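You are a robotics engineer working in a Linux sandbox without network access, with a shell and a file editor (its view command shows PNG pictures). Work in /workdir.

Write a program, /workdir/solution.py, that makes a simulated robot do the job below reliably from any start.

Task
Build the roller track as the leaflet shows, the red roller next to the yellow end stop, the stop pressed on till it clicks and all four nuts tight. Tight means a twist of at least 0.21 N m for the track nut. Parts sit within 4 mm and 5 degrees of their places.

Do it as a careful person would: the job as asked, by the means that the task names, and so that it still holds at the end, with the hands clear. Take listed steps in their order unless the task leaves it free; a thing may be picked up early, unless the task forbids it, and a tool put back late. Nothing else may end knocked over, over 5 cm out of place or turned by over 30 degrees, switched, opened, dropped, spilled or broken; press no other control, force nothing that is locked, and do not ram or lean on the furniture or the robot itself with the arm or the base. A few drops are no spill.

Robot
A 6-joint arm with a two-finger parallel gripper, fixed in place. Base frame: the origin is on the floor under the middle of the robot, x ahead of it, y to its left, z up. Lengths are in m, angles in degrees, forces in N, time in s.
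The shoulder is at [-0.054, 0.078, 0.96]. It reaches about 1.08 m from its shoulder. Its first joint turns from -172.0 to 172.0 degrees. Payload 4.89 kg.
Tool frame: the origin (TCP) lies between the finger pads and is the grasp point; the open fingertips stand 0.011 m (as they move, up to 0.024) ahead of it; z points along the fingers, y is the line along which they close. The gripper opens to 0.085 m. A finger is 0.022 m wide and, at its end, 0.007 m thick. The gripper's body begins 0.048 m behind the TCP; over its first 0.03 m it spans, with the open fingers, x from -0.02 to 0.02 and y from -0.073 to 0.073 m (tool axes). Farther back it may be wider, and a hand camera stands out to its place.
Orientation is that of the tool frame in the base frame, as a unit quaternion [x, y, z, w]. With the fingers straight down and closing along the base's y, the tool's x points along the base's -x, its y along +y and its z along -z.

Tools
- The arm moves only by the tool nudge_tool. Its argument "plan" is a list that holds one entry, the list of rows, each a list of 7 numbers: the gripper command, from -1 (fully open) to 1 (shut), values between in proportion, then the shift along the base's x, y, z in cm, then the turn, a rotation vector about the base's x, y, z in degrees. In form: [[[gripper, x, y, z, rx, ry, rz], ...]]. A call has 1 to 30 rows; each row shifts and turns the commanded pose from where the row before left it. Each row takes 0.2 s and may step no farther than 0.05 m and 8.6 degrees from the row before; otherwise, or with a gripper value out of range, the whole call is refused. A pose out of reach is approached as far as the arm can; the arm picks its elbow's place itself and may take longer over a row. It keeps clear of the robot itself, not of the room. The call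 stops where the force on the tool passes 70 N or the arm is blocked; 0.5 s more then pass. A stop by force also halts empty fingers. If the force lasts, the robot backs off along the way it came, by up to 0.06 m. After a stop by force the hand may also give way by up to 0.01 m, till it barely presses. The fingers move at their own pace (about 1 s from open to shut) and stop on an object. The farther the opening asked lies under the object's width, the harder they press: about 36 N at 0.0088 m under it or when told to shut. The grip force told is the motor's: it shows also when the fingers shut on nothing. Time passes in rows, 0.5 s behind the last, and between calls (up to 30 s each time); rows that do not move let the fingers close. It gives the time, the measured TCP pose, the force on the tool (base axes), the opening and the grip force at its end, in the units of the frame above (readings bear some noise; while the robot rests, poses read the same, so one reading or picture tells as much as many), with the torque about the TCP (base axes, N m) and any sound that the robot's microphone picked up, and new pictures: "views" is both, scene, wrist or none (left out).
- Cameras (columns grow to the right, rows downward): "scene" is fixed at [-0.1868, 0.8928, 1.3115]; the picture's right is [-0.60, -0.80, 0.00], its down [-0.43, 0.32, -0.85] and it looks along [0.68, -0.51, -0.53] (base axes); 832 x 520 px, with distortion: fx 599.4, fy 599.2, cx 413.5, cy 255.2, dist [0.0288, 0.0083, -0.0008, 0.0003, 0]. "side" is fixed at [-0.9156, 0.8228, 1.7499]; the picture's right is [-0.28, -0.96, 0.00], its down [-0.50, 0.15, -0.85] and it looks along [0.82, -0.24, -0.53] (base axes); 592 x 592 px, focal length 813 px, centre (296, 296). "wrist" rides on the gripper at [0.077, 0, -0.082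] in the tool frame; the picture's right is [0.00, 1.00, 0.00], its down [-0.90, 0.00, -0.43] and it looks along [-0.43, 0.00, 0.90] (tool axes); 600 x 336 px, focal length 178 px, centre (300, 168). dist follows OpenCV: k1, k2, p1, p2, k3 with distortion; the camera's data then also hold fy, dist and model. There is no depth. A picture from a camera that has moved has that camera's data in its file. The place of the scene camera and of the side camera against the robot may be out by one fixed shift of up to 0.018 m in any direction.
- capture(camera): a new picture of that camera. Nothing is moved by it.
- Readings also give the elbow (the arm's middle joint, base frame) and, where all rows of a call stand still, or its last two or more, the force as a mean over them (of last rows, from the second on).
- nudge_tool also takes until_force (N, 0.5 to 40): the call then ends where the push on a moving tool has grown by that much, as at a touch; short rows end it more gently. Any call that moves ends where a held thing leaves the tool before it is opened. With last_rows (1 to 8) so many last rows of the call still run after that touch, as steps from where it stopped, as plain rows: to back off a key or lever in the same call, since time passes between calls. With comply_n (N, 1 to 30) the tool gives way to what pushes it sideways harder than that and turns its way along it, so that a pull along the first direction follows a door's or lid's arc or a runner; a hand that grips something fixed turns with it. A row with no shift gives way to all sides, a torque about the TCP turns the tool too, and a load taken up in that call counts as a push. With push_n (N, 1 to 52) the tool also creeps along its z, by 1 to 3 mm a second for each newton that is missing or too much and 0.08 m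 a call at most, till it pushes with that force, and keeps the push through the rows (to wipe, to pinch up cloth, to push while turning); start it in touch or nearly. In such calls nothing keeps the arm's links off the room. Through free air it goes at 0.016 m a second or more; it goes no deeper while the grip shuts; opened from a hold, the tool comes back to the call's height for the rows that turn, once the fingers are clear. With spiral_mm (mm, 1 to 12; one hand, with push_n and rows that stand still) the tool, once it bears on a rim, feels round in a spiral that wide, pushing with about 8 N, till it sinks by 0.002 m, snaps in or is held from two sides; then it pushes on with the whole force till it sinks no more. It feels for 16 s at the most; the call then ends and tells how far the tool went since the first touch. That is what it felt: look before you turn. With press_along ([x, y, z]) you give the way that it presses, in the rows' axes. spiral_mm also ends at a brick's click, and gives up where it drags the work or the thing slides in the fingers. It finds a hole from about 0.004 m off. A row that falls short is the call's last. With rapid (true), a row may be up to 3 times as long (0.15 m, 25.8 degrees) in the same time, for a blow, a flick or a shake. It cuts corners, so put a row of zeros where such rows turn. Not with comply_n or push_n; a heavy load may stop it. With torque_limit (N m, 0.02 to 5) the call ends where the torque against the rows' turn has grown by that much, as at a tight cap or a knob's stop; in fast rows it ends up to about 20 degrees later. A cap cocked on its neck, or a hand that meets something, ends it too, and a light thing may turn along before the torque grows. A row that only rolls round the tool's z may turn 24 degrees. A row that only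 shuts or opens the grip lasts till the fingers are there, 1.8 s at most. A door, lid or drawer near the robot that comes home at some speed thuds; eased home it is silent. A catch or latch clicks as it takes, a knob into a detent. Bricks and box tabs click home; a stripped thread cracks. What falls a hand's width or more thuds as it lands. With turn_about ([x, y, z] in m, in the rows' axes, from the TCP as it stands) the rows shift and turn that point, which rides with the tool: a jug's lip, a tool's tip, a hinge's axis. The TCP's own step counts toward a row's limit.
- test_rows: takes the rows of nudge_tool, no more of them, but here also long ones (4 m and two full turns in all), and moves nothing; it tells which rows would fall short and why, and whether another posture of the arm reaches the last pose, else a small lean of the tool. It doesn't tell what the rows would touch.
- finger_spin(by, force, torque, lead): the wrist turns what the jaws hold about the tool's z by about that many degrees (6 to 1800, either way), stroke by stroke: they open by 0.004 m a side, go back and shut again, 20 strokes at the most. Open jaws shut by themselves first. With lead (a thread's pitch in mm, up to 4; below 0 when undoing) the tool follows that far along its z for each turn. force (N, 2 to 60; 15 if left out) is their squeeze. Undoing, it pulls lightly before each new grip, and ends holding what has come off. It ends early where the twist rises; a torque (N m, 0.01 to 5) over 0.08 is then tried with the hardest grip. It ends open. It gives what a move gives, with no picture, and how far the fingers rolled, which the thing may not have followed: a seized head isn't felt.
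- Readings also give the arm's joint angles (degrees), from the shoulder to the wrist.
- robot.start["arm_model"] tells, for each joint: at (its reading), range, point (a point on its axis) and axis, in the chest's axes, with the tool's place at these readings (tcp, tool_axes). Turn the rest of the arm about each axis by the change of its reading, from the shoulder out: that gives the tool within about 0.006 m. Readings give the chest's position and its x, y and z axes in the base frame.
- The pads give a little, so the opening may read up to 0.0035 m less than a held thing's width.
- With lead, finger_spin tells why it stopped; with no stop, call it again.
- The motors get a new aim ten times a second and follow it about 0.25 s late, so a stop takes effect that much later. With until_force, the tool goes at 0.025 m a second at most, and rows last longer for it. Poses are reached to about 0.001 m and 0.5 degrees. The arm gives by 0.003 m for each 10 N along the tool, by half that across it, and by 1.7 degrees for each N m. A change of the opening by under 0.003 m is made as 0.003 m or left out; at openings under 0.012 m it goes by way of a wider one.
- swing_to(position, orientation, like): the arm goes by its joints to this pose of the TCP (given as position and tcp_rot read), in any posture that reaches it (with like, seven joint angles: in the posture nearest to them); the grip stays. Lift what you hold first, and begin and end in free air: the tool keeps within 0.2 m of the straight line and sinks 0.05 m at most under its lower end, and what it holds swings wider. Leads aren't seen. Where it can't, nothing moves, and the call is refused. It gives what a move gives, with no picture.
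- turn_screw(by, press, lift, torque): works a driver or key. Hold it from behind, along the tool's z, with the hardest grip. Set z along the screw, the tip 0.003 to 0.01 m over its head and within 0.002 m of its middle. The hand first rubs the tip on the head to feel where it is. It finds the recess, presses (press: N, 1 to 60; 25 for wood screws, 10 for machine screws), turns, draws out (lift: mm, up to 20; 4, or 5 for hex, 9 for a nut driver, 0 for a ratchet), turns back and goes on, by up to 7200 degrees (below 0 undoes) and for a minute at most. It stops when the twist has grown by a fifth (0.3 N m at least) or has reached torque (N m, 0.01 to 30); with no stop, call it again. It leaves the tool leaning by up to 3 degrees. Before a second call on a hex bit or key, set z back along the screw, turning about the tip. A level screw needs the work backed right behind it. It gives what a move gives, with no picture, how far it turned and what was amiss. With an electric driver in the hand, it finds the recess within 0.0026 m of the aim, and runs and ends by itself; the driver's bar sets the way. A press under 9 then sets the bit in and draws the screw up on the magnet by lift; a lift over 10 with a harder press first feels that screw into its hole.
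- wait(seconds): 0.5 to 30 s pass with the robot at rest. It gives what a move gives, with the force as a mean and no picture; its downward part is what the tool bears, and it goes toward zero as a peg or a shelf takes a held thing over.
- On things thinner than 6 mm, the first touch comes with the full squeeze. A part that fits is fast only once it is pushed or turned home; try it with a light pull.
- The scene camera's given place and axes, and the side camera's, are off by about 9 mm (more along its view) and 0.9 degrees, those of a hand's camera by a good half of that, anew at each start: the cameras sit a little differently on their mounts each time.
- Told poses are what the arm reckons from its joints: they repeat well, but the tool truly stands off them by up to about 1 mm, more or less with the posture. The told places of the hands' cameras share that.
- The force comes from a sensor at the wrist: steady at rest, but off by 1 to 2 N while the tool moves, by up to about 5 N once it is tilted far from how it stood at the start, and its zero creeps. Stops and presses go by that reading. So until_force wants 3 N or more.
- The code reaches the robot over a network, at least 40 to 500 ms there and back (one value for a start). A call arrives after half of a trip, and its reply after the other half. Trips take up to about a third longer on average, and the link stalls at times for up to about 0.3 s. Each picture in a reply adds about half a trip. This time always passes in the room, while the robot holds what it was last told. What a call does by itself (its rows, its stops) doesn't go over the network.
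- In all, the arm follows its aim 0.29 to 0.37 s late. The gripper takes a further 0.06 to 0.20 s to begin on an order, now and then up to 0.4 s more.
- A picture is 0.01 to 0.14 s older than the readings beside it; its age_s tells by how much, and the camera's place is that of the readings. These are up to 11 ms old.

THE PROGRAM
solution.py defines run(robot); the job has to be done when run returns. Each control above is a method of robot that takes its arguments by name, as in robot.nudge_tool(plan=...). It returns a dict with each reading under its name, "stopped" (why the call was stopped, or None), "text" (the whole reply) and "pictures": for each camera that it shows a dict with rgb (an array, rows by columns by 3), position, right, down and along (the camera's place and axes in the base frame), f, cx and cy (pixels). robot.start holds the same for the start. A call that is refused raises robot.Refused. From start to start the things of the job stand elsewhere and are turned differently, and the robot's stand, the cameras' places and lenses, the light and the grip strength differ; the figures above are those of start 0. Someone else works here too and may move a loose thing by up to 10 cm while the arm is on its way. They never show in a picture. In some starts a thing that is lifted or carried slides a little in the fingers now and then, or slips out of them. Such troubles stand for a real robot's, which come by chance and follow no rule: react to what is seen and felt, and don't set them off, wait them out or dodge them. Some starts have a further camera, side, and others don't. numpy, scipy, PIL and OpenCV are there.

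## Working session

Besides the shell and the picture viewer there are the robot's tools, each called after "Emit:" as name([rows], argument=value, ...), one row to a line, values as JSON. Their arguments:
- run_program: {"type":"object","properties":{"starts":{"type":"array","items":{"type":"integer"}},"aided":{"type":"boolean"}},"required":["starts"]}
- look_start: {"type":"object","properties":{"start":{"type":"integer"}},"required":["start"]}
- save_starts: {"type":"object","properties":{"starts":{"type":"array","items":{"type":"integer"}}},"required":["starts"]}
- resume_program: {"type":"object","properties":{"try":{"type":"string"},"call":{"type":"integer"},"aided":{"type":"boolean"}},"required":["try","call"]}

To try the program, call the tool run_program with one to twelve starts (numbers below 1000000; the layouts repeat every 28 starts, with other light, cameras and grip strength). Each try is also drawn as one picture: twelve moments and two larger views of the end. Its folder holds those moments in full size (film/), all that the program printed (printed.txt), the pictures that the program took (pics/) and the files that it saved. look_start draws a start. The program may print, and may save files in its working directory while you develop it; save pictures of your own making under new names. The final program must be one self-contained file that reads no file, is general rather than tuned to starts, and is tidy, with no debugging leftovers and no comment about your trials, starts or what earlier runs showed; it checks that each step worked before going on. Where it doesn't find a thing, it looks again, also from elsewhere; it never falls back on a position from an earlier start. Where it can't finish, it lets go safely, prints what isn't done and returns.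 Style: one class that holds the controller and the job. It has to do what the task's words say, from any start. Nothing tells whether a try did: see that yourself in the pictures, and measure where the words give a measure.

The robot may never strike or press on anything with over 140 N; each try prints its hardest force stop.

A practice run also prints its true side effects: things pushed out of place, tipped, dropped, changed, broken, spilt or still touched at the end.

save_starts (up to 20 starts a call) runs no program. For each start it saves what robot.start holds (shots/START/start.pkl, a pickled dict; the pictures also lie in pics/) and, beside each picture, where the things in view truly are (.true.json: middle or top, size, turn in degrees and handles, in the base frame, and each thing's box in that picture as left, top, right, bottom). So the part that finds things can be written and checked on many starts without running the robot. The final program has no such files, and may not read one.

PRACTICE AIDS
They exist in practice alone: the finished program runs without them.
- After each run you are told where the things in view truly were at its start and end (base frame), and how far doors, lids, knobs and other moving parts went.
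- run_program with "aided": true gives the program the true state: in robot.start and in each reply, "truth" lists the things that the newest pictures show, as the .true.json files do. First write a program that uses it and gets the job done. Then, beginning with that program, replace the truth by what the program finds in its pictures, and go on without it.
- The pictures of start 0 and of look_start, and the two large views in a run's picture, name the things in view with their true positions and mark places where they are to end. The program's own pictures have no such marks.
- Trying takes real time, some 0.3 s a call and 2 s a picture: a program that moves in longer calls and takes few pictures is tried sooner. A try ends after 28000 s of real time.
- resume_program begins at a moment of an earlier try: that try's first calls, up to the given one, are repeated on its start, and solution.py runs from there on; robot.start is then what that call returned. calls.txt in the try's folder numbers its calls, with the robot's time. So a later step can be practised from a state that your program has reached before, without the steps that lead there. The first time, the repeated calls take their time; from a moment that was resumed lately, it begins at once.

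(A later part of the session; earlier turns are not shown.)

```bash
cd /workdir && cat src/c_arm.py
```

```text
class RollerTrack:
    """The arm's controller and the job."""

    def __init__(self, robot):
        self.robot, self.mishaps = robot, (RuntimeError, ValueError, robot.Refused)
        self.read(robot.start)
        self.aim = self.tool
        self.opening = 85.0
        self.mount, self.gain = np.eye(4), np.ones(3)
        self.bed = self.table = self.table_end = self.room = None
        self.built = [("bed", np.eye(4))]
        self.loose, self.racks, self.bumps, self.blanks = [], [], [], []
        self.surveys = 0
        self.held, self.clicked = None, False
        self.links = self.measure_links(robot.start)

    # ---- The arm ----

    @staticmethod
    def measure_links(start):
        model = start["arm_model"]
        points = 1000 * (np.array(model["point"]) + start["chest position"])
        tcp = 1000 * (np.array(model["tcp"]) + start["chest position"])
        axis, fingers = np.array(model["axis"][1]), np.array(model["axis"][6])
        flat = points - np.outer(points @ axis, axis)
        tool = (tcp - points[5]) @ fingers
        wrist = tcp - tool * fingers
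        return SimpleNamespace(
            shoulder=np.r_[points[0, :2], points[1, 2]], tool=tool,
            arm=norm(flat[3] - flat[1]) + norm(flat[4] - flat[3]),
            aside=(wrist - points[0]) @ axis, wrist=norm(wrist - wrist @ axis * axis - flat[4]))

    def wrist_joints(self, place):
        """For a tool pose: the wrist's joints and the forearm's end; the first joint's angle."""
        links, fingers = self.links, place[:3, 2]
        wrist = place[:3, 3] - links.tool * fingers
        way = (wrist - links.shoulder)[:2]
        first = bearing(way) - np.degrees(np.arcsin(links.aside / max(norm(way), 200)))
        aside = toward(first + 90)
        inner = wrist - links.wrist * np.cross(fingers, aside) / norm(np.cross(fingers, aside))
        return np.array([wrist, inner, inner - links.aside * aside]), first

    def posture(self, place):
        """For a tool pose: how much farther the arm could stretch, its first and its last joint."""
        (wrist, inner, forearm), first = self.wrist_joints(place)
        back, out = place[:3, 0], wrist - inner
        spare = self.links.arm - norm(forearm - self.links.shoulder)
        return spare, first, bearing((-back @ out, np.cross(back, out) @ place[:3, 2]))

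    def reaches(self, place, spare=6):
        stretch, _, last = self.posture(place)
        return stretch > spare and abs(last) < 168

    def outward(self, point):
        return bearing(point - self.links.shoulder)

    def within_reach(self, place, spare=6):
        """The pose, drawn toward the robot as far as is needed to reach it."""
        for _ in range(6):
            lack = max(0, spare - self.posture(place)[0])
            place = shifted(place, -lack * toward(self.outward(place[:3, 3])))
        return place

    def read(self, reply):
        self.reply = reply
        self.tool = pose(np.multiply(reply["position"], 1000))
        self.tool[:3, :3] = Rotation.from_quat(reply["tcp_rot"]).as_matrix()
        self.width = 1000 * reply["width"]
        self.force = np.array(reply.get("mean force", reply["wrist_force"]))

    def send(self, path, rest=0, **options):
        """One call through a list of poses. Tells whether all of it ran."""
        rows, last = [], self.aim
        for place in [*path, *[path[-1]] * rest]:
            row = [1 - self.opening / 42.5, *(place - last)[:3, 3] / 10, *turn_between(last, place)]
            rows.append([round(float(value), 5) for value in row])
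            last = place
        self.read(self.robot.nudge_tool(plan=[rows], **options))
        self.aim = last
        self.clicked |= "heard: snap" in self.reply["text"]
        if self.held and self.width < self.held.width:
            self.held, self.aim = None, self.tool
            raise RuntimeError("it slipped out of the fingers")
        return not self.reply["stopped"] and "out of reach" not in self.reply["text"]

    def line_to(self, goal, step):
        """Poses on the straight way to the goal, turning the way that the last joint allows."""
        start = self.aim
        (_, first, last), (_, new_first, new_last) = self.posture(start), self.posture(goal)
        swing = wrap(new_first - first) - (new_last - last)
        swing += wrap(bearing(goal[:3, 1]) - bearing(start[:3, 1]) - swing)
        lean = turn_between(start, pose(yaw=-swing) @ goal)
        way = (goal - start)[:3, 3]
        count = int(max(norm(way) / step, np.hypot(swing, norm(lean)) / 8)) + 1
        path = []
        for share in np.arange(1, count + 1) / count:
            place = pose(yaw=share * swing) @ twist(np.r_[0, 0, 0, share * lean]) @ start
            place[:3, 3] = start[:3, 3] + share * way
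            path.append(place)
        return path

    def move(self, goal, rest=0, **options):
        """Move through free air, bending the way inward where it would leave the arm's reach.
        Where the arm meets something, it backs off and keeps the place in mind."""
        start = self.aim
        for _ in range(2):
            path, last = [], self.aim
            for place in self.line_to(goal, 28 if self.held else 42):
                place = self.within_reach(place, 2)
                count = int(norm((place - last)[:3, 3]) / 48) + 1
                path += [blend(last, place, (index + 1) / count) for index in range(count)]
                last = place
            while len(path) > 27 and self.send(path[:27]):
                path = path[27:]
            if len(path) <= 27 and self.send(path, rest, **options):
                return
            self.aim = self.tool
            if self.reply["stopped"] and (self.held or "left the tool" not in self.reply["text"]):
                self.bumps += [("pin", pose(joint)) for joint in self.wrist_joints(self.tool)[0]]
                self.send(self.line_to(start, 15)[:4])
                self.aim = self.tool
                raise RuntimeError("the arm met something on its way")
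        raise RuntimeError("the arm did not get where it was sent")

    def settle(self, goal):
        """Move to a pose exactly, correcting by the readings."""
        for _ in range(4):
            self.move(goal, 2)
            self.aim = blend(self.aim, self.tool, 0.6)
            if norm((self.tool - goal)[:2, 3]) + 2 * norm(turn_between(self.tool, goal)) < 1.3:
                break

    def feel(self, goal, force=4, step=5, **options):
        """Move slowly and straight until something pushes back. Tells whether something did."""
        start, path = self.aim, self.line_to(goal, step)
        for first in range(0, len(path), 28):
            if not self.send(path[first:first + 28], until_force=force, **options):
                way = (goal - start)[:3, 3]
                share = np.clip((self.tool - start)[:3, 3] @ way / (way @ way + 1e-9), 0, 1)
                self.aim = blend(start, goal, share)
                return True
        return False

    def wiggle(self, size, rise=-1.4):
        """Sweep the hand to and fro by a hair as it sinks or rises, so that a hole finds its stud
        or comes free of it."""
        sweep = [(0, 1.5), (0, -1.5), (0.9, -1.5), (0.9, 1.5), (-0.9, 1.5), (-0.9, -1.5), (0, 0)]
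        offsets = np.c_[size * np.repeat(sweep, 2, axis=0), np.linspace(0, rise, 15)[1:]]
        self.send([shifted(self.aim, self.bed[:3, :3] @ offset) for offset in offsets])

    def touch(self, point):
        """Set the shut fingertips down on a point. Tells how much higher they met something."""
        goal = hand(point + fingertip(0) * Z, bearing(-self.aim[:3, 0]))
        self.move(shifted(self.aim, max(0, (goal - self.aim)[2, 3] + 45) * Z))
        if self.opening:
            self.grip(0)
        self.settle(shifted(goal, 25 * Z))
        self.feel(shifted(goal, -5 * Z), 4, 3)
        return (self.tool - goal)[2, 3]

    def grip(self, opening, **options):
        self.opening = float(np.clip(opening, 0, 85))
        self.send([self.aim], 1, **options)

    def rise(self, height):
        """Go straight up till the TCP is at least that high over the table."""
        lift = self.table[2, 3] + height - self.aim[2, 3]
        if lift > 1:
            self.move(self.within_reach(shifted(self.aim, lift * Z)))

    # ---- Looking ----

    def view(self):
        """The hand camera's picture of the last call."""
        return make_view(self.reply["pictures"]["wrist"], self.mount, self.gain,
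                         self.tool, self.width)

    def look(self, goal=None):
        self.move(self.aim if goal is None else goal, 3, views="wrist")
        if goal is not None:
            self.aim = blend(self.aim, self.tool, 0.8)
        return self.view()

    def viewpoint(self, point, heading, pitch, distance):
        """A tool pose from which the hand camera has a point in its clear field. Where that is
        out of reach, it is swung about the point toward the robot."""
        place = hand((0, 0, 0), heading, pitch)
        place = shifted(place, -apply(place, (-0.2 * X + 0.98 * Z) * distance + (77, 0, -82)))
        for _ in range(16):
            if self.posture(shifted(place, point))[0] < 6:
                place = twist(np.r_[0, 0, 0, 2.5 * toward(self.outward(point) - 90)]) @ place
        return self.within_reach(shifted(place, point))

    def front(self):
        """The bed's frame, turned so that its y points away from the robot."""
        away = self.bed[:3, 1] @ (self.bed[:3, 3] - self.links.shoulder) > 0
        return self.bed @ pose(yaw=0 if away else 180)

    def find_bed(self):
        """Find the bed roughly, in the first pictures or else by looking round."""
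        heights = np.arange(-400, -39, 20) + self.links.shoulder[2]
        finds = [seek_bed(make_view(picture, np.eye(4), 1, self.tool if name == "wrist" else None),
                          heights) for name, picture in self.robot.start["pictures"].items()]
        guesses = [place for place, fit in sorted(finds, key=lambda find: -find[1].quality)
                   if fit.quality > 0.45]
        self.move(self.within_reach(shifted(self.aim, max(0, 1080 - self.aim[2, 3]) * Z)))
        goals = [self.viewpoint(place[:3, 3], self.outward(place[:3, 3]), -10, 420)
                 for place in guesses]
        ahead = self.outward(self.aim[:3, 3])
        goals += [hand(self.links.shoulder + 550 * toward(angle) + 150 * Z, angle, -20)
                  for angle in np.clip(ahead + np.array([0, -30, -60, -90, 0, 30, 60]), -130, 130)]
        for goal in goals:
            place, fit = seek_bed(self.look(goal), heights)
            if fit.quality > 0.6:
                self.bed = levelled(place, place[2, 3])
                return
        raise RuntimeError("the bed was not found")

    def calibrate(self):
        """Look at the bed from several sides to learn its pose and the camera's own."""
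        for _ in range(3):
            shots = []
            for turn, pitch, distance in ((0, -10, 330), (0, -35, 300), (80, -20, 260),
                                          (80, 15, 250), (0, 0, 240), (-80, 15, 250),
                                          (-80, -20, 260)):
                heading = bearing(self.front()[:3, 1]) + turn
                view = self.look(self.viewpoint(self.bed[:3, 3], heading, pitch, distance))
                place, fit = seek_bed(view, self.bed[2, 3] + np.array([-20, 0, 20]))
                view.blurred.clear()
                if fit.quality > 0.6:
                    self.bed = levelled(place, place[2, 3])
                    if not shots:
                        self.balance(view)
                    shots += fit.outlines
            if len(shots) >= 5:
                mount, bed, miss = solve_mount(shots, self.bed)
                if miss < 0.55:
                    self.mount, self.bed = mount, bed
                    self.table = self.front()
                    return
        raise RuntimeError("the bed was not seen well enough to measure it")

    def balance(self, view):
        """Set the camera's colour gains by the bed's grey."""
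        grid = np.mgrid[-120:121:10, -70:71:10, 8:9].reshape(3, -1).T
        where = cells(view, project(view, apply(self.bed, grid[abs(grid[:, 1]) > 30])))
        self.gain = self.gain * BED_RGB / np.median(view.rgb[where][~view.hidden[where]], axis=0)
```

```bash
cd /workdir && sed -n 1,400p src/d_job.py
```

```text
    # ---- What lies where ----

    def assembly(self):
        return [(kind, self.bed @ place) for kind, place in self.built]

    def in_hand(self):
        return [(self.held.kind, self.tool @ self.held.grip)] if self.held else []

    def others(self, part=None):
        """All that is known to lie about, but for one loose part."""
        return self.assembly() + [other for other in self.loose if other is not part]

    def obstacles(self, part=None):
        return self.others(part) + [("pin", self.bed @ pin) for pin in PINS] + self.bumps

    def missing(self, kind):
        return HANDLING[kind].count - sum(name == kind for name, _ in self.others())

    def loose_parts(self, kind):
        parts = [part for part in self.loose if part[0] == kind]
        if not parts:
            raise RuntimeError(f"no loose {kind} is in sight")
        return parts

    def track(self, views, wide=(15, 15, 1, 0.05, 0.05, 6), fresh=()):
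        """Update the bed's pose from pictures. Rollers roll in their slots and only hide things."""
        bed = levelled(self.bed, self.table[2, 3])
        firm = [(kind, bed @ place) for kind, place in self.built if "roller" not in kind]
        others = [part for part in self.assembly() if "roller" in part[0]]
        others += [*fresh, *self.in_hand(), *self.loose, *(("pin", bed @ pin) for pin in PINS)]
        others += [("axle", place) for kind, place in others if "roller" in kind]
        fit = best_fit(views, firm, bed, [(2, 2, 0.5, 0.05, 0.05, 0.7), wide], others)
        place = fit.motion @ bed
        if fit.quality < (0.38 if norm((place - bed)[:3, 3]) > 3 else 0.3):
            raise RuntimeError("the track is not where it was seen")
        self.bed = levelled(place, place[2, 3])
        if len(self.built) in (2, 3):
            self.gauge(views, others)

    def gauge(self, views, others):
        """Rails have play on their studs: measure the plate by itself, and each rail against it."""
        parts = self.assembly()
        fits = [register(views, [part], part[1], (1.5, 1.5, 0.1, 0.02, 0.02, 0.5),
                         others + [other for other in parts if other is not part])
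                for part in parts]
        if fits[0].quality > 0.5:
            place = fits[0].motion @ self.bed
            self.bed = levelled(place, place[2, 3])
            for index, ((kind, place), fit) in enumerate(zip(parts, fits)):
                if index and fit.quality > 0.5:
                    self.built[index] = kind, levelled(inv(self.bed) @ fit.motion @ place, 23)

    def on_table(self, points):
        """Which points lie over the table. At its back, where the leaflet stands, they have to be
        next to bare table."""
        aside, behind, _ = np.moveaxis(apply(inv(self.table), points), -1, 0)
        bare = KDTree(self.room[0][self.room[1] > 6, :2])
        near = bare.query(points[..., :2], distance_upper_bound=32)[0] < np.inf
        return (abs(aside) < self.table_end - 12) & (behind > -310) & (behind < 125 + 65 * near)

    def survey(self, seats=()):
        """Look over the whole table for the track, the loose parts and the room between them;
        and again from nearer and from aside if a part is missing. It may also have dropped into
        one of the given seats."""
        self.rise(150)
        self.opening, self.surveys = 12, self.surveys + 1
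        views, frames = [], []
        for step, stagger, turn, distance in ((200, 0, 0, 420),
                                              (150, 90, 20 + 15 * (self.surveys % 4), 290)):
            if apply(inv(self.table), self.tool[:3, 3])[0] > 0:
                step = -step
            for index in range(5):
                pitch, side = ((-22, 1), (5, -1))[(index + self.surveys) % 2]
                frames.append(self.table @ pose(((index - 2) * step, -60 - side * stagger, 0)))
                heading = bearing(self.table[:3, 1]) + side * turn
                views.append(self.look(self.viewpoint(frames[-1][:3, 3], heading, pitch, distance)))
            self.take_stock(views, frames, seats)
            if not any(map(self.missing, HANDLING)):
                break
        if self.missing("nut"):
            self.hunt(views)
        self.racks = self.racks or self.rack_places()

    def rack_places(self):
        """Where the bars and the rollers' axles lie on their racks. Once these are empty, they
        are hard to tell from the table."""
        return [("bar" if kind == "bar" else "axle", place.copy()) for kind, place in self.loose
                if kind in ("bar", "roller", "red roller")]

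    def seek_track(self, views):
        """Search widely for the track: about its last place, then to either side of that."""
        last = self.bed
        for shift in (0, -160, 160):
            self.bed = shifted(last, shift * self.table[:3, 0])
            with suppress(RuntimeError):
                self.track(views, (110, 110, 1, 0.05, 0.05, 30))
                return
        self.bed = last

    def take_stock(self, views, frames, seats):
        self.room = bare_table(views, self.table)
        if self.table_end is None:
            self.table, self.table_end = table_frame(*self.room, self.table)
        self.seek_track(views[1:4])
        known, self.loose = self.loose, []
        for part in known + [(kind, self.bed @ seat) for kind, seat in seats]:
            others = self.assembly() + [other for other in known
                                        if norm((other[1] - part[1])[:3, 3]) > 10]
            self.accept(part[0], [fit_resting(views, *part, others)], 0.6)
        for fallen, kind in product((False, True), HANDLING):
            if not self.missing(kind) or (fallen and kind == "nut"):
                continue
            rests = SHAPES[kind].rests[:None if fallen or kind == "stop" else 1]
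            finds, others = [], self.others()
            for rest in rests:
                found = [(*guess, view.camera[:3, 3]) for view, frame in zip(views, frames)
                         for guess in guesses(view, kind, rest, frame, others, self.on_table)]
                for _, place, eye in distinct(kind, found)[:5 + self.missing(kind)]:
                    if fallen:
                        finds.append(fit_fallen(views, kind, place, eye, others))
                    elif not clashes(kind, place, others):
                        finds.append(fit_resting(views, kind, place, others))
            self.accept(kind, finds, 0.45 if fallen else 0.58)

    def hunt(self, views):
        """Look closely at the places to which a missing nut may have tumbled."""
        others = self.others()
        finds = [fit_tumbled(views, point, others)
                 for point in nut_spots(views, self.table, others, self.on_table)]
        on_plate = [fit_tumbled(views, apply(self.bed, (x, y, 22)), others)
                    for x, y in product((-138, 138), range(-60, 61, 20))]
        finds += [find for find in on_plate if find[1][2, 2] < 0.4]
        finds = [(quality, place) for quality, place in finds
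                 if quality > 0.25 and self.may_lie("nut", pose(place[:3, 3]))]
        for _, place in distinct("nut", finds)[:6]:
            if self.missing("nut"):
                point = place[:3, 3]
                self.rise(150)
                close = [self.look(self.viewpoint(point, self.outward(point) + turn, pitch, 200))
                         for turn, pitch in ((-50, -15), (0, 15), (50, -15))]
                self.accept("nut", [fit_tumbled(close, point, self.others())], 0.53)

    def may_lie(self, kind, place):
        """Whether a part can be at a pose: over the table and clear of all that is known."""
        lowest = apply(place, SHAPES[kind].edges[:, :3])[:, 2].min() - self.table[2, 3]
        return (lowest > -6 and self.on_table(place[:3, 3])
                and not clashes(kind, place, self.others()))

    def accept(self, kind, finds, least):
        """Count the best finds of a kind as loose parts, as far as such parts are missing. A find
        ranks lower for each close look that has shown nothing at its place."""
        def doubt(find):
            return sum(0.15 for blank in self.blanks if gap(find[1][None, :3, 3], [blank]) < 15)

        for quality, place in sorted(finds, key=lambda find: doubt(find) - find[0]):
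            if quality > least and self.missing(kind) and self.may_lie(kind, place):
                self.loose.append((kind, place))

    def sight(self, part, view):
        """Update a loose part's pose from a close picture. Tells how far it was off."""
        kind, place = part
        tumbled = kind == "nut" and place[2, 2] < 0.99
        tilt = 8 if tumbled else 0.2
        spread = 9, 9, 1, tilt, tilt, tilt if kind == "nut" else 600 / SHAPES[kind].size[0]
        fit = register([view], [part], pose(place[:3, 3]), spread, self.others(part))
        if fit.quality < (0.33 if tumbled else 0.45):
            self.loose = [other for other in self.loose if other is not part]
            self.blanks.append(part)
            raise RuntimeError(f"the {kind} is not where it was seen")
        off = norm(bulk(kind, fit.motion @ place) - bulk(*part), axis=1).max()
        place[:] = unrolled(kind, fit.motion @ place)
        return off

    def lies_flat(self, part):
        """Whether a part rests on the table on one of its faces."""
        frame, size = footing(*part)
        return frame[2, 2] > 0.975 and frame[2, 3] - size[2] / 2 < self.table[2, 3] + 4

    def sits_at(self, part, seat, slack):
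        """Whether both ends of a part are over their places in a seat, within the slack."""
        kind, place = part
        end = SHAPES[kind].size / 2 * X * (kind != "nut")
        local = inv(self.bed @ seat) @ place
        miss = abs(local[:3, 3]) + abs(abs(local[:3, :3] @ end) - end)
        return norm(miss[:2]) < 5 and miss[2] < slack and local[2, 2] > 0.9

    def check_hold(self, view):
        """Measure how the held part lies between the fingers. Tells whether that could be seen."""
        kind = self.held.kind
        place = self.tool @ centred(kind, self.held.grip)
        frame = self.tool @ DOWN @ pose(-fingertip(self.width) * Z)
        firm = 4 if kind == "nut" else 1
        spreads = [(slide, aside, slide / firm, 0.05, turn / firm, 0.2)
                   for slide, aside, turn in ((0.6, 0.4, 0.3), (12, 1.3, 12), (30, 1.3, 35))]
        fit = best_fit([view], [(kind, place)], frame, spreads[:2], self.assembly())
        if fit.quality < 0.4:
            fit = best_fit([view], [(kind, place)], frame, spreads, self.assembly())
        if fit.quality > 0.33:
            self.held.grip = inv(self.tool) @ fit.motion @ place
        return fit.quality > 0.33

    def verify_hold(self, view):
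        """Measure the hold. A part that hangs so that it can't be measured is lifted clear."""
        if not self.check_hold(view) and self.held.kind != "nut":
            self.move(self.within_reach(shifted(self.aim, 60 * Z)))
            raise RuntimeError(f"the {self.held.kind} hangs askew in the fingers")

    # ---- Taking and carrying ----

    def crowding(self, tool, opening, obstacles):
        """A cost for a tool pose: high where it is out of reach, where the gripper comes near
        things, and where the wrist does or stands out over the table's ends."""
        if not (self.reaches(tool) and self.reaches(shifted(tool, 60 * Z), 2)):
            return np.inf
        points, joints = apply(tool, gripper_points(opening)), self.wrist_joints(tool)[0]
        near = [part for part in obstacles if gap(tool[None, :3, 3], [part]) < 200]
        _, behind, height = apply(inv(self.table), points).T
        leaflet = (135 + 0.5 * height - behind).min()
        clear = min(gap(points, near), height.min() + 3)
        aside, _, level = apply(inv(self.table), joints).T
        wrist = min(gap(joints, obstacles), level.min(), self.table_end - abs(aside).max()) - 70
        return (2 * max(0, 3 - clear) + 10 * max(0, -clear)
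                + 0.1 * max(0, -leaflet) + 0.5 * max(0, -wrist))

    def grasp_for(self, part, flip=False):
        """The best way to take a part: its cost, the tool pose, the opening and the width to grip.
        A grasp for a flip comes in aslant, from the side that is to come up."""
        kind, place = part
        handling, obstacles = HANDLING[kind], self.obstacles(part)
        frame, (length, width, tall) = footing(kind, place)
        yaws, plays, options = (0, 180), (18, 12, 8) if width > 40 else (12, 8), []
        if kind == "nut" and (not flip or place[2, 2] < -0.7):
            frame = pose(place[:3, 3], bearing(place[:3, 2]))
            yaws = range(0, 360, 20) if abs(place[2, 2]) > 0.9 else (0, 180, 15, 195, -15, 165)
            tall, plays = 16, plays if self.lies_flat(part) else (18, 12, 8)
        outlying = 0.3 * max(0, abs(apply(inv(self.table), place[:3, 3])[0]) - 330)
        if flip and kind == "rail":
            frame, yaws = frame @ pose(yaw=bearing(place[:3, 2] @ frame[:3, :3])), (0,)
            width, plays, options = 34, (2,), [(outlying, (11.5, 0, 0), FLIP)]
        elif flip:
            if abs(place[2, 0]) > 0.7:
                yaws = (bearing(place[:3, 2] @ frame[:3, :3]),)
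            point = max(length / 2 - 26, -4), 0, max(tall / 2 - 24, 11 - tall / 2)
            options = [(outlying, point, FLIP)]
        else:
            floor = self.table[2, 3] + (0.5 if tall < 10 else 4)
            for depth, back, lean in product(handling.depths, handling.offsets, range(0, 29, 7)):
                lowest = floor + 11 * np.sin(np.radians(lean))
                cost = (0.3 * lean + 4.5 * handling.offsets.index(back)
                        + 0.4 * (handling.depths[0] - depth))
                options.append((cost, (-back, 0, tall / 2 - depth, lowest), -lean))
        best = np.inf, None, None
        for yaw, (cost, point, pitch), play in product(yaws, options, plays):
            tool = frame @ pose(yaw=yaw) @ hand(point[:3], 0, pitch)
            lift = max(0, point[3] - tool[2, 3]) if len(point) > 3 else 0
            tool = shifted(tool, lift * Z) @ pose(-fingertip(width) * Z)
            cost += 0.01 * abs(self.posture(tool)[2]) + 0.15 * (18 - play) + 0.5 * lift
            if cost < best[0]:
                cost += self.crowding(tool, width + play, obstacles)
                best = min(best, (cost, tool, min(width + play, 85)), key=lambda grasp: grasp[0])
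        return (*best, width)

    def travel(self, goal, verify=False):
        """Go to a pose from above, so high that all clears however the hand tips on the way. A
        long part is turned over the table's front, where nothing tall stands; if asked, its hold
        is verified before it swings."""
        tops = [bulk(*part)[:, 2].max() for part in self.others()]
        body = gripper_points(self.opening)
        if self.held:
            body = np.vstack([body, bulk(self.held.kind, self.held.grip)])
        hangs = [-(body @ place[2, :3]).min() for place in [self.tool, *self.line_to(goal, 42)]]
        level = max(self.table[2, 3] + STUD_TOP, *tops) + 18 + max(35, *hangs)
        self.rise(level - self.table[2, 3])
        above = shifted(goal, max(0, (self.aim[2, 3] if self.held else level) - goal[2, 3]) * Z)
        if self.held and SHAPES[self.held.kind].size[0] > 100:
            self.move(self.drawn_back(self.aim))
            if verify and self.held.kind in ("rail", "bar"):
                self.verify_hold(self.look())
            self.move(self.drawn_back(above))
        self.move(self.within_reach(above))

    def drawn_back(self, tool):
        behind = apply(inv(self.table), (tool @ self.held.grip)[:3, 3])[1] + 30
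        return self.within_reach(shifted(tool, -max(0, behind) * self.table[:3, 1]))

    def draw_out(self, part):
        """Slide a part that is hemmed in toward bare table, with the shut fingertips on its top."""
        kind, place = part
        top = place[:3, 3] + footing(kind, place)[1][2] / 2 * Z

        def roughness(way):
            return sum(self.overhang(kind, shifted(place, share * way), part)
                       for share in (0.2, 0.4, 0.7, 1)) - 20 * self.on_table(top + 2 * way)

        way = min((45 * toward(angle) for angle in range(0, 360, 15)), key=roughness)
        tool = min((hand(top + fingertip(0) * Z, heading) for heading in range(0, 360, 20)),
                   key=lambda tool: abs(self.posture(tool)[2]) / 100 + sum(
                       self.crowding(shifted(tool, share * way), 0, self.obstacles(part))
                       for share in (0, 0.5, 1)))
        self.travel(shifted(tool, 45 * Z))
        self.touch(top)
        self.send(self.line_to(shifted(self.aim, way), 4), push_n=10)
        self.aim = self.tool

    def take(self, part, flip=False):
        """Pick a loose part up, looking at it closely first."""
        kind, place = part
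        askew, off = kind == "nut" and not self.lies_flat(part), np.inf
        for turn in range(4):
            cost, tool, opening, width = self.grasp_for(part, flip)
            if cost > 60 or sum(gap(bulk(*part), [bump]) < 20 for bump in self.bumps) > 3:
                self.bumps = []
                if not self.on_track(part):
                    self.draw_out(part)
                raise RuntimeError(f"the gripper can't get at the {kind}")
            top = bulk(*part)[:, 2].max() - apply(tool, fingertip(width) * Z)[2]
            self.opening = opening
            above = hand(tool[:3, 3], bearing(tool[:3, 1]) - 90) if flip else tool
            above = self.within_reach(shifted(above, (top + 45) * Z))
            if off < (5 if askew else 1.5) and norm(turn_between(self.aim, above)) < 25:
                break
            if not turn or norm(turn_between(self.aim, above)) > 10:
                self.travel(above)
            off = self.sight(part, self.look(above))
        if flip:
            self.move(shifted(tool, (top + 45) * Z))
        self.move(shifted(tool, (top + 12) * Z))
        if self.feel(tool, 13 if flip else 6, 6):
            if self.tool[2, 3] - tool[2, 3] > 3.5:
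                tips = apply(self.tool, [(0, side * (opening / 2 + 3.5), fingertip(opening))
                                         for side in (-1, 1)])
                self.bumps += [("pin", pose(tip - 30 * Z)) for tip in tips]
                raise RuntimeError(f"something is in the way to the {kind}")
            self.move(shifted(self.aim, 0.7 * Z))
        self.grip(0)
        if not (13 < self.width < 35 if askew else abs(self.width - width) < 2.5):
            raise RuntimeError(f"the fingers did not shut on the {kind}")
        self.loose, self.bumps = [other for other in self.loose if other is not part], []
        grip = inv(self.tool) @ (pose(place[:3, 3]) if askew else place)
        self.held = SimpleNamespace(kind=kind, grip=centred(kind, grip), askew=askew,
                                    opening=opening, width=13 if askew else self.width - 4)
        self.held.home = self.tool @ self.held.grip
        self.move(shifted(self.aim, 25 * Z))

    def nearest(self, kind):
        """The loose part of a kind that is best to take next; one on the track comes first."""
        def cost(part):
            return (min(self.grasp_for(part)[0], 100) + 0.05 * gap(bulk(*part), [("bed", self.bed)])
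                    - 50 * self.on_track(part))

        return min(self.loose_parts(kind), key=cost)

    def on_track(self, part):
        points = apply(inv(self.bed), bulk(*part))
        return bool(((abs(points[:, :2]) < (155, 100)).all(1) & (points[:, 2] > 7)).any())

    def let_go(self):
        """Open the fingers and draw them off the part."""
        opening, self.held = self.held.opening, None
        self.grip(opening)
        self.move(shifted(self.aim, -25 * self.aim[:3, 2]))

    def free_spots(self, avoid):
        """Places on the table's front half with room for the held part and for the hand, each
        with a cost. A long part fits few of them, so more are given. The last part has the table
        to itself, and is kept well away from its edges."""
        points, room = self.room
        size = norm(SHAPES[self.held.kind].size)
        need = min(size / 2 + 20, 70)
        local = apply(inv(self.table), points)
        reach = norm((points - self.links.shoulder)[:, :2], axis=1)
        keep = (room > need / 2) & (local[:, 1] < -20) & (reach > 400) & (reach < 850)
        points, room, local = points[keep], room[keep], local[keep]
        if not len(points):
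            raise RuntimeError(f"there is no room to put the {self.held.kind} down")
        track = distances(points, [("bed", self.bed), *avoid])
        room = np.min([room, track - 15, distances(points, self.loose + self.racks)], axis=0)
        costs = (0.02 * norm(points - self.tool[:3, 3], axis=1) - np.minimum(room, need)
                 - 0.3 * np.minimum(track, 2 * need)) / 3
        if not self.loose:
            costs += 0.12 * np.maximum(-110 - local[:, 1], abs(local[:, 0]) - 420).clip(0)
        spots = []
        while len(spots) < 4 + size / 8 and costs.min() < np.inf:
            spots.append((costs.min(), points[costs.argmin()]))
            costs[norm(points - spots[-1][1], axis=1) < 35] = np.inf
        return spots

    def set_aside(self, flip=False, avoid=()):
        """Set the held part on a free spot of the table, tipped by a quarter turn if asked, and
        so that it can be tipped further if it has to be."""
        kind, held = self.held.kind, self.held
        tool = inv(footing(kind, held.home)[0]) @ held.home @ inv(held.grip)
        lean = np.degrees(np.arcsin(tool[2, 0]))
        best = np.inf, held.home
        for (cost, spot), turn in product(self.free_spots(avoid), range(-135, 136, 15)):
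            place = squared(hand(spot, self.outward(spot) + turn, lean - 90 * flip) @ held.grip, Z)
            place[:3, 3] = spot + footing(kind, place)[1][2] / 2 * Z
            cost += 0.01 * abs(turn) + self.overhang(kind, place)
            if cost < best[0]:
```

```bash
cd /workdir && sed -n 400,770p src/d_job.py
```

```text
            if cost < best[0]:
                cost += self.crowding(place @ inv(held.grip), held.opening, self.obstacles())
            if cost < best[0] and place[2, 2] < 0.7:
                tipping = [self.grasp_for((kind, place @ pose(roll=roll)), True)[0]
                           for roll in ((0, 180) if kind == "stop" else (0,))]
                cost += sum(effort if effort < 10 else 40 for effort in tipping)
            best = min(best, (cost, place), key=lambda option: option[0])
        part = self.put_down(best[1])
        if held.askew:
            self.loose.pop()
            self.survey()
            return self.nearest(kind)
        return part

    def overhang(self, kind, place, part=None):
        """A cost for a place on the table: high where a part would not lie on bare table."""
        points, room = self.room
        body = bulk(kind, place)
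        under = distances(points + (place[2, 3] - self.table[2, 3]) * Z, [(kind, place)]) < 10
        return (room[under] < 1).sum() + max(0, 15 - gap(body, self.others(part)))

    def put_down(self, place):
        """Lower the held part to a pose till it rests, and let go."""
        kind, held = self.held.kind, self.held
        tool = place @ inv(held.grip)
        self.travel(shifted(tool, 30 * Z))
        self.move(shifted(tool, 16 * Z))
        self.feel(shifted(tool, -60 * Z), 4, 3)
        part = kind, unrolled(kind, self.tool @ held.grip)
        part[1][2, 3] = place[2, 3]
        self.let_go()
        self.loose.append(part)
        return part

    # ---- Turning parts upright ----

    def find_holes(self, part):
        """Look at one narrow face of the stop, and turn its frame so that the holes lie at -z."""
        place, outward = part[1], self.outward(part[1][:3, 3])
        if (2 * Z - toward(outward)) @ place[:3, 2] > 0:
            place[:] = place @ pose(roll=180)
        if abs(place[2, 2]) > 0.7:
            goal = self.viewpoint(place[:3, 3], outward, 0, 230)
        else:
            goal = self.viewpoint(place[:3, 3], bearing(place[:3, 2]), -35, 210)
        self.travel(goal)
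        view = self.look(goal)
        self.sight(part, view)
        spots = [(x, 0, -31) for x in (-PEG_Y, PEG_Y, -10, 0, 10)]
        levels = rgb_at(view, apply(place, spots))[:, 0]
        if levels[:2].mean() > 0.7 * levels[2:].mean():
            place[:] = place @ pose(roll=180)

    def upright(self, kind):
        """A loose part of a kind that lies the right way up; it is tipped over till it does."""
        part = self.nearest(kind)
        for _ in range(8):
            flat, place = self.lies_flat(part), part[1]
            if kind == "stop" and flat and abs(place[2, 1]) < 0.7:
                self.find_holes(part)
            if place[2, 2] > 0.7 and (flat or kind not in ("nut", "stop")):
                return part
            flip = flat and self.grasp_for(part, True)[0] < 12
            self.take(part, flip)
            part = self.set_aside(flip)
        raise RuntimeError(f"the {kind} could not be turned upright")

    # ---- Building in ----

    def hand_over(self, point, heading):
        """The upright tool pose at a point, along a heading or against it, as suits the arm."""
        return min((hand(point, heading + turn) for turn in (0, 180)),
                   key=lambda place: abs(self.posture(place)[2]))

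    def tool_for(self, seat, height):
        """The tool pose that has the held part a height over a seat on the bed."""
        return shifted(self.bed @ seat, height * Z) @ inv(self.held.grip)

    def end_heights(self, seat):
        """How high the held part's ends are over their seat."""
        half = SHAPES[self.held.kind].size[0] * 0.45 * X
        return apply(inv(self.bed @ seat) @ self.tool @ self.held.grip, [half, -half])[:, 2]

    def hover(self, seat, height):
        """Hold the part over its seat, measuring both in one picture."""
        view = self.look(self.tool_for(seat, height))
        self.verify_hold(view)
        self.track([view])

    def insert(self, seat):
        """Bring the held part to a seat and lower it in."""
        kind = self.held.kind
        entry = HANDLING[kind].entry
        seat = min((seat @ pose(yaw=yaw) for yaw in ((0,) if kind == "nut" else (0, 180))),
                   key=lambda seat: abs(self.posture(self.tool_for(seat, 0))[2])
                   + 500 * (not self.reaches(self.tool_for(seat, 60), 2)))
        self.travel(self.tool_for(seat, entry + 30), verify=True)
        self.hover(seat, entry + 30)
        for x, y in ((0, 0), (0, 0), (1, 1), (-1, -1)):
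            self.hover(seat, entry + 6)
            aim = seat @ pose((x, y, 0))
            self.settle(self.tool_for(aim, entry + 4))
            if self.lower(aim):
                return
            self.wiggle(0.8, entry + 6 - min(*self.end_heights(seat), entry))
        raise RuntimeError(f"the {kind} does not go in")

    def lower(self, seat):
        """Lower the held part from just over the track. Tells whether it got down to its seat."""
        handling = HANDLING[self.held.kind]

        def down_to(height, force=4):
            sink = max(0, self.end_heights(seat).mean() - height)
            self.feel(shifted(self.aim, -sink * Z), force, 3)

        def is_under(height):
            self.check_hold(self.look())
            return self.end_heights(seat).max() < max(height, handling.slack)

        if self.held.kind == "nut":
            down_to(6)
            if self.end_heights(seat).mean() > handling.slack:
                self.send([self.aim], 2, push_n=5, spiral_mm=5, press_along=[0, 0, -1])
                self.aim = self.tool
            return self.end_heights(seat).mean() < handling.slack + 1
        for height in handling.catches:
            down_to(height - 2)
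            for size in (1, 1.8):
                self.wiggle(size)
                down_to(self.end_heights(seat).mean() - 5)
                if is_under(height - 3):
                    break
            else:
                return False
        for _ in range(2):
            down_to(-3, 6)
            if is_under(0):
                return True
        return False

    def bed_in(self, seat):
        """Feel that both ends of a bar are down; rub one that is not over the stud's shoulder."""
        for x in (-112, 112):
            for size in (1.2, 1.6, 2, 2.4, 0):
                height = self.touch(apply(self.bed @ seat, (x, 0, 3)))
                if height < 3 or not size:
                    break
                self.wiggle(size)
            if abs(height) > 3:
                raise RuntimeError("the bar does not lie on its rail")

    def tighten(self, seat, tips):
        """Run the nut between the fingertips down its stud, stroke by stroke, and pull it tight."""
        outward, width = self.outward(tips), SHAPES["nut"].size[1]

        def at(turn):
            return hand(tips + fingertip(width) * Z, outward + turn)

        def turn_to(end, opening, **options):
            """Work the fingers, then turn the hand. Tells whether it got to the end."""
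            start = wrap(bearing(-self.aim[:3, 0]) - outward)
            turns = np.linspace(start, end, int(abs(end - start) / 24.5) + 2)[1:]
            self.opening = opening
            if self.send([self.aim, *map(at, turns)], rapid=True, **options):
                return True
            self.aim = self.tool
            return False

        self.grip(38)
        self.move(at(wrap(bearing(-self.aim[:3, 0]) - outward)))
        for _ in range(10):
            tips[2] = max(tips[2] - 2, self.bed[2, 3] + 47)
            turn_to(120, 38)
            free = turn_to(-120, 0, torque_limit=0.2)
            if abs(self.width - width) > 1.5:
                raise RuntimeError("the nut is not on its stud")
            if not free:
                break
        tips[2] = self.bed[2, 3] + 47
        for torque in (0.36, 0.36, 0.36, 0.32, 0.28):
            turn_to(0, 38)
            self.read(self.robot.finger_spin(by=90, torque=torque, lead=1))
            self.aim = self.tool
            if "torque asked" in (self.reply["stopped"] or ""):
                break
        else:
            raise RuntimeError("the nut did not get tight")
        if self.touch(apply(self.bed @ seat, 8 * Z)) > 3.5:
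            raise RuntimeError("the nut is not all the way down")

    def press(self, seat):
        """Press the stop down with the shut fingertips till it clicks."""
        if not -3 < self.touch(apply(self.bed @ seat, 31 * Z)) < HANDLING["stop"].slack:
            raise RuntimeError("the stop is not on its pegs")
        while not self.clicked:
            sunk = (self.tool - self.aim)[2, 3]
            if self.force[2] > 56 or sunk > 30 or not self.send([shifted(self.aim, -2 * Z)], 2):
                self.aim = self.tool
                raise RuntimeError("the stop did not click")

    def confirm(self, kind, seat):
        """See from above that a rail or roller sits in its seat."""
        view = self.look(self.within_reach(shifted(self.aim, 65 * Z)))
        self.track([view], fresh=[(kind, self.bed @ seat)])
        place = self.bed @ seat
        fit = best_fit([view], [(kind, place)], place,
                       [(1, 1, 1, 0.2, 0.2, 0.3), (5, 5, 20, 1, 5, 2)], self.assembly())
        if fit.quality < 0.35 or not self.sits_at((kind, fit.motion @ place), seat, 4.5):
            raise RuntimeError(f"the {kind} does not sit right")

    # ---- Making room ----

    def plan_pull(self):
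        """The shift that brings the far studs within reach of the upright tool and meets the
        fewest things; the beds along its way; and the small things that are in that way."""
        def suffices(pull):
            return all(self.reaches(hand(stud + pull, self.outward(stud)), 14 if pull.any() else 8)
                       for stud in apply(self.bed, [(x, y, 130) for x, y in STUDS]))

        def in_the_way(part, beds):
            now = gap(bulk(*part), [("bed", self.bed)])
            return gap(bulk(*part), beds) < min(now - 4, 16 if part[0] == "nut" else 26)

        plans = []
        for angle in range(-30, 31, 10):
            way, length = toward(bearing(self.front()[:3, 1]) + 180 + angle), 0
            while length < 300 and not suffices(length * way):
                length += 4
            beds = [("bed", shifted(self.bed, share * length * way)) for share in (0.3, 0.6, 1)]
            blockers = [part for part in self.loose if in_the_way(part, beds)]
            small = [part for part in blockers if part[0] in ("nut", "stop")]
            cost = 20 * len(blockers) - 19 * len(small) + length / 50 + abs(angle) / 60
            plans.append((cost, length * way, beds, small))
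        return min(plans, key=lambda plan: plan[0])[1:]

    def make_room(self, kind):
        """Take other parts off the track. While it is bare but for its rails, and the arm can't
        reach all studs, clear the way and pull it nearer."""
        def cost(part):
            return self.grasp_for(part)[0] - 5 * (part[0] == "stop")

        for _ in range(12):
            only_rails = len(self.built) in (2, 3)
            pull, beds, blockers = self.plan_pull() if only_rails else (0 * Z, [], [])
            blockers += [part for part in self.loose
                         if self.on_track(part) and (part[0] != kind or pull.any())]
            if blockers:
                self.take(min(blockers, key=cost))
                self.set_aside(avoid=beds)
            elif pull.any():
                self.pull_bed(pull)
            else:
                return
        raise RuntimeError("the bed could not be drawn within reach")

    def pull_bed(self, pull):
        def grasp(height):
            rail = self.bed @ self.built[1][1]
            point = apply(rail, (height - 3 + fingertip(20)) * Z)
            return self.hand_over(point, bearing(rail[:3, 0]))

        self.opening = 36
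        self.travel(grasp(70))
        self.track([self.look(grasp(70))])
        self.move(grasp(28))
        if self.feel(grasp(0), 6, 6):
            raise RuntimeError("something is in the way to the rail")
        self.grip(0)
        before = self.tool
        self.send(self.line_to(shifted(self.aim, pull), 7), 1)
        self.aim = self.tool
        self.bed = shifted(self.bed, (self.tool - before)[:3, 3] * (1, 1, 0))
        self.grip(36)
        self.track([self.look(shifted(self.aim, 100 * Z))])

    # ---- The job ----

    def steps(self):
        """The leaflet's steps, each as the kind of part and its seat."""
        far = np.sign(self.bed[:3, 1] @ self.table[:3, 1]) * STUD_Y
        return [
            *(("rail", pose((0, y, 23))) for y in (-far, far)),
            *(("roller", pose((x, 0, 32), 90)) for x in SLOTS[:-1]),
            ("red roller", pose((SLOTS[-1], 0, 32), 90)),
            *(("bar", pose((0, y, 41))) for y in (far, -far)),
            *(("nut", pose((*stud, 52), bearing(stud))) for stud in STUDS),
            ("stop", pose((PEG_X, 0, 39), 90))]

    def fit(self, kind, seat):
        """Build one part in. After a mishap it may lie in its seat already."""
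        rest = [part for part in self.loose
                if part[0] != kind or not self.sits_at(part, seat, HANDLING[kind].slack)]
        if len(rest) < len(self.loose):
            self.loose, self.opening = rest, 40
            place = self.bed @ seat
            above = self.hand_over(apply(place, (SHAPES[kind].size[2] / 2 + 40) * Z),
                                   bearing(place[:3, 0]))
            self.travel(above)
            self.track([self.look(above)], fresh=[(kind, place)])
            tips = apply(self.bed @ seat, Z)
        else:
            self.make_room(kind)
            self.take(self.upright(kind))
            self.insert(seat)
            tips = apply(self.tool @ self.held.grip, -3 * Z)
            if kind != "nut":
                self.let_go()
            self.held = None
        if kind == "bar":
            self.bed_in(seat)
        elif kind == "nut":
            self.tighten(seat, tips)
        elif kind == "stop":
            self.press(seat)
        else:
            self.confirm(kind, seat)
        self.built.append((kind, seat))

    def free_the_hand(self):
        """Put back what is held, or else open the fingers off whatever is between them."""
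        if self.held:
            self.put_down(self.held.home)
        elif self.opening < self.width - 3:
            self.grip(self.width + 10)

    def attempt(self, kind, seat):
        """Fit a part, looking over the table afresh after each mishap; and before the stop, for
        the room that has come free to tip it in."""
        for tries in range(TRIES):
            try:
                if tries or not self.surveys or kind == "stop":
                    self.free_the_hand()
                    self.survey([(kind, seat)])
                return self.fit(kind, seat)
            except self.mishaps as trouble:
                print(f"Fitting a {kind}: {trouble}.")
        raise RuntimeError(f"a {kind} could not be fitted")

    def withdraw(self):
        """Let go of what is held, if need be right below the hand, and lift the hand clear."""
        with suppress(*self.mishaps):
            self.free_the_hand()
        with suppress(*self.mishaps):
            if self.held:
                self.feel(shifted(self.aim, -300 * Z))
                self.let_go()
        with suppress(*self.mishaps):
            if self.table is not None:
                self.rise(200)

    def build(self):
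        """Do the whole job, or as much of it as can be done."""
        try:
            self.find_bed()
            self.calibrate()
            for kind, seat in self.steps():
                self.attempt(kind, seat)
        except self.mishaps as trouble:
            left = {kind: handling.count - sum(name == kind for name, _ in self.built)
                    for kind, handling in HANDLING.items()}
            print(f"Not done, as {trouble}. Still to be fitted:",
                  ", ".join(f"{count} x {kind}" for kind, count in left.items() if count))
        finally:
            self.withdraw()


def run(robot):
    RollerTrack(robot).build()
```

```bash
cd /workdir && ls runs | tail -8 && ls runs/046* | head -40
```

```text
046_start326
046_start327
046_start328
046_start329
046_start330
046_start331
046_start332
046_start345
runs/046_start321:
calls.txt
film
film.png
pics
printed.txt
solution.py

runs/046_start322:
calls.txt
film
film.png
pics
printed.txt
solution.py

runs/046_start323:
calls.txt
film
film.png
pics
printed.txt
solution.py

runs/046_start324:
calls.txt
film
film.png
pics
printed.txt
solution.py

runs/046_start326:
calls.txt
film
film.png
pics
printed.txt
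solution.py
```

```bash
cd /workdir && cat dev/pl.py; cat dev/pv.py; cat final.sh; sed -n 1,140p src/a_model.py
```

```text
import glob,json,sys
# numbers of the pictures just before each survey
for r in sys.argv[1:]:
    d=glob.glob('/workdir/runs/'+r+'*')[0]; L=[(int(f.split('/')[-1].split('_')[0]),json.load(open(f))['position'][2]>1.03) for f in sorted(glob.glob(d+'/pics/*wrist.json'))]; L.sort()
    print(d[-12:],[[n for n,_ in L[max(0,i-6):i]] for i in range(12,len(L)-3) if not L[i-1][1] and sum(h for _,h in L[i:i+4])>=3 and L[i][1]])
# pv.py RUN lo hi scale cols : wrist pictures of a run
import glob,json,numpy as np,cv2,sys
ims=[]
a=sys.argv[1:]; sc=float(a[0]); cols=int(a[1])
for spec in a[2:]:
    r,rng=spec.split(':'); lo,hi=map(int,rng.split('-')); d=glob.glob('/workdir/runs/'+r+'*')[0]
    for f in sorted(glob.glob(d+'/pics/*wrist.png')):
        n=int(f.split('/')[-1].split('_')[0])
        if lo<=n<=hi:
            im=cv2.resize(cv2.imread(f),None,fx=sc,fy=sc,interpolation=cv2.INTER_AREA); cv2.putText(im,d[-3:]+':'+str(n),(5,20),0,.6,(0,255,0),2); ims.append(im)
while len(ims)%cols: ims.append(ims[0]*0)
cv2.imwrite('/workdir/v/a.png',np.vstack([np.hstack(ims[i:i+cols]) for i in range(0,len(ims),cols)]))
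cd /workdir; cat src/a_model.py src/b_vision.py src/c_arm.py src/d_job.py > solution.py; python -m py_compile solution.py && wc -l solution.py && md5sum solution.py
"""Build the roller track: rails, rollers, keeper bars, nuts and end stop.

Lengths are in mm and angles in degrees. A pose is a 4 x 4 matrix in the base frame. The bed's
frame lies on the table under its middle, x along the arrow. A part's frame lies in its middle,
x along its length and z up as it is built in; the fingers close along its y.
"""
from contextlib import suppress
from itertools import product
from types import SimpleNamespace

import cv2
import numpy as np
from numpy.linalg import inv, norm
from scipy.optimize import least_squares
from scipy.spatial import KDTree
from scipy.spatial.transform import Rotation

X, Y, Z = np.eye(3)
DOWN = np.diag([-1.0, 1.0, -1.0, 1.0])
COLOURS = ("grey", "yellow", "blue", "red", "white", "steel", "black")
BED_RGB = np.array([112.0, 114.0, 128.0])
ARROW = np.array([(-60, -8), (18, -8), (18, -23), (61, 0), (18, 23), (18, 8), (-60, 8)], float)
STUD_X, STUD_Y, STUD_TOP = 136, 88, 58
PEG_X, PEG_Y, PEG_TOP = 141, 26, 30
TRIES = 12
FLIP = 55
SLOTS = 43 * (np.arange(6) - 2.5)


def pose(point=(0, 0, 0), yaw=0, pitch=0, roll=0):
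    matrix = np.eye(4)
    matrix[:3, :3] = Rotation.from_euler("ZYX", [yaw, pitch, roll], degrees=True).as_matrix()
    matrix[:3, 3] = point
    return matrix


def twist(step):
    """The pose made of a shift and a rotation vector."""
    matrix = np.eye(4)
    matrix[:3, :3] = Rotation.from_rotvec(step[3:], degrees=True).as_matrix()
    matrix[:3, 3] = step[:3]
    return matrix


def apply(matrix, points):
    return np.asarray(points, float) @ matrix[:3, :3].T + matrix[:3, 3]


def turn_between(start, end):
    return Rotation.from_matrix(end[:3, :3] @ start[:3, :3].T).as_rotvec(degrees=True)


def blend(start, end, share):
    place = twist(np.r_[0, 0, 0, share * turn_between(start, end)]) @ start
    place[:3, 3] = (start + share * (end - start))[:3, 3]
    return place


def bearing(vector):
    return np.degrees(np.arctan2(vector[1], vector[0]))


def toward(angle):
    return np.array([np.cos(np.radians(angle)), np.sin(np.radians(angle)), 0.0])


def wrap(angle):
    return (angle + 180) % 360 - 180


def ramp(value, zero, one):
    return np.clip((value - zero) / (one - zero), 0, 1)


def ranked(finds):
    """Finds, each of which begins with its score, the best first."""
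    return sorted(finds, key=lambda find: -find[0])


def fingertip(opening):
    """How far the fingertips stand ahead of the TCP; they swing on 57 mm links."""
    return np.sqrt(57.15 ** 2 - (opening / 2 - 5.7) ** 2) - 32.7


def corners(low, high):
    return np.array(list(product(*zip(low, high))), float)


def edge_rows(points, first, second, first_width, second_width, colour):
    """Points on an edge, each with the normals and the widths of the two faces that meet there."""
    rows = np.zeros((len(points), 12))
    rows[:, :3], rows[:, 3:6], rows[:, 6:9] = points, first, second
    rows[:, 9:] = first_width, second_width, COLOURS.index(colour)
    return rows


def line_edge(start, end, *faces):
    count = int(max(4, norm(np.subtract(end, start)) / 7))
    return edge_rows(np.linspace(start, end, count + 2)[1:-1], *faces)


def ring_edge(centre, axis, radius, face, depth, colour, hole=False):
    """Points on a circle between a flat face and a round one, which have the given widths."""
    angles = np.linspace(0, 2 * np.pi, 12 if hole else 24, endpoint=False)[:, None]
    radial = np.cos(angles) * Y + np.sin(angles) * np.cross(axis, Y)
    return edge_rows(centre + radius * radial, axis, -radial if hole else radial,
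                     face, depth, colour)


def box_edges(size, colour, centre=(0, 0, 0)):
    axes, rows = np.eye(3), []
    for k, a, b in product(range(3), (-1, 1), (-1, 1)):
        i, j = (k + 1) % 3, (k + 2) % 3
        middle = centre + (a * axes[i] + b * axes[j]) * size / 2
        half = axes[k] * size / 2
        rows.append(line_edge(middle - half, middle + half, a * axes[i], b * axes[j],
                              size[j], size[i], colour))
    return np.vstack(rows)


def make_shapes():
    """For each kind of part: its size, colour and edges; the ways it can rest, each as the height
    of its middle, its pitch and its roll; and if it is round, its axis and its barrel's ends."""
    shapes = {}

    def add(kind, size, colour, edges, rests, axis=None, barrel=None):
        shapes[kind] = SimpleNamespace(size=np.array(size, float), colour=colour, rests=rests,
                                       edges=np.vstack(edges), axis=axis, barrel=barrel)

    def holes(height, colour):
        return [ring_edge((x, 0, height), Z, 3.6, 6, 0, colour, True) for x in (-STUD_X, STUD_X)]

    arrow = []
    for start, end in zip(ARROW, np.roll(ARROW, -1, axis=0)):
        outward = toward(bearing(end - start) - 90)
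        arrow.append(line_edge([*start, 8], [*end, 8], Z, outward, 16, 0, "yellow"))
    add("bed", (310, 200, 16), "grey", [box_edges((310, 200, 8), "grey", 4 * Z), *arrow], [])

    rail = box_edges((300, 20, 30), "blue")
    in_slot = (abs(rail[:, :1] - SLOTS).min(axis=1) < 8) & (rail[:, 2] > 14)
```

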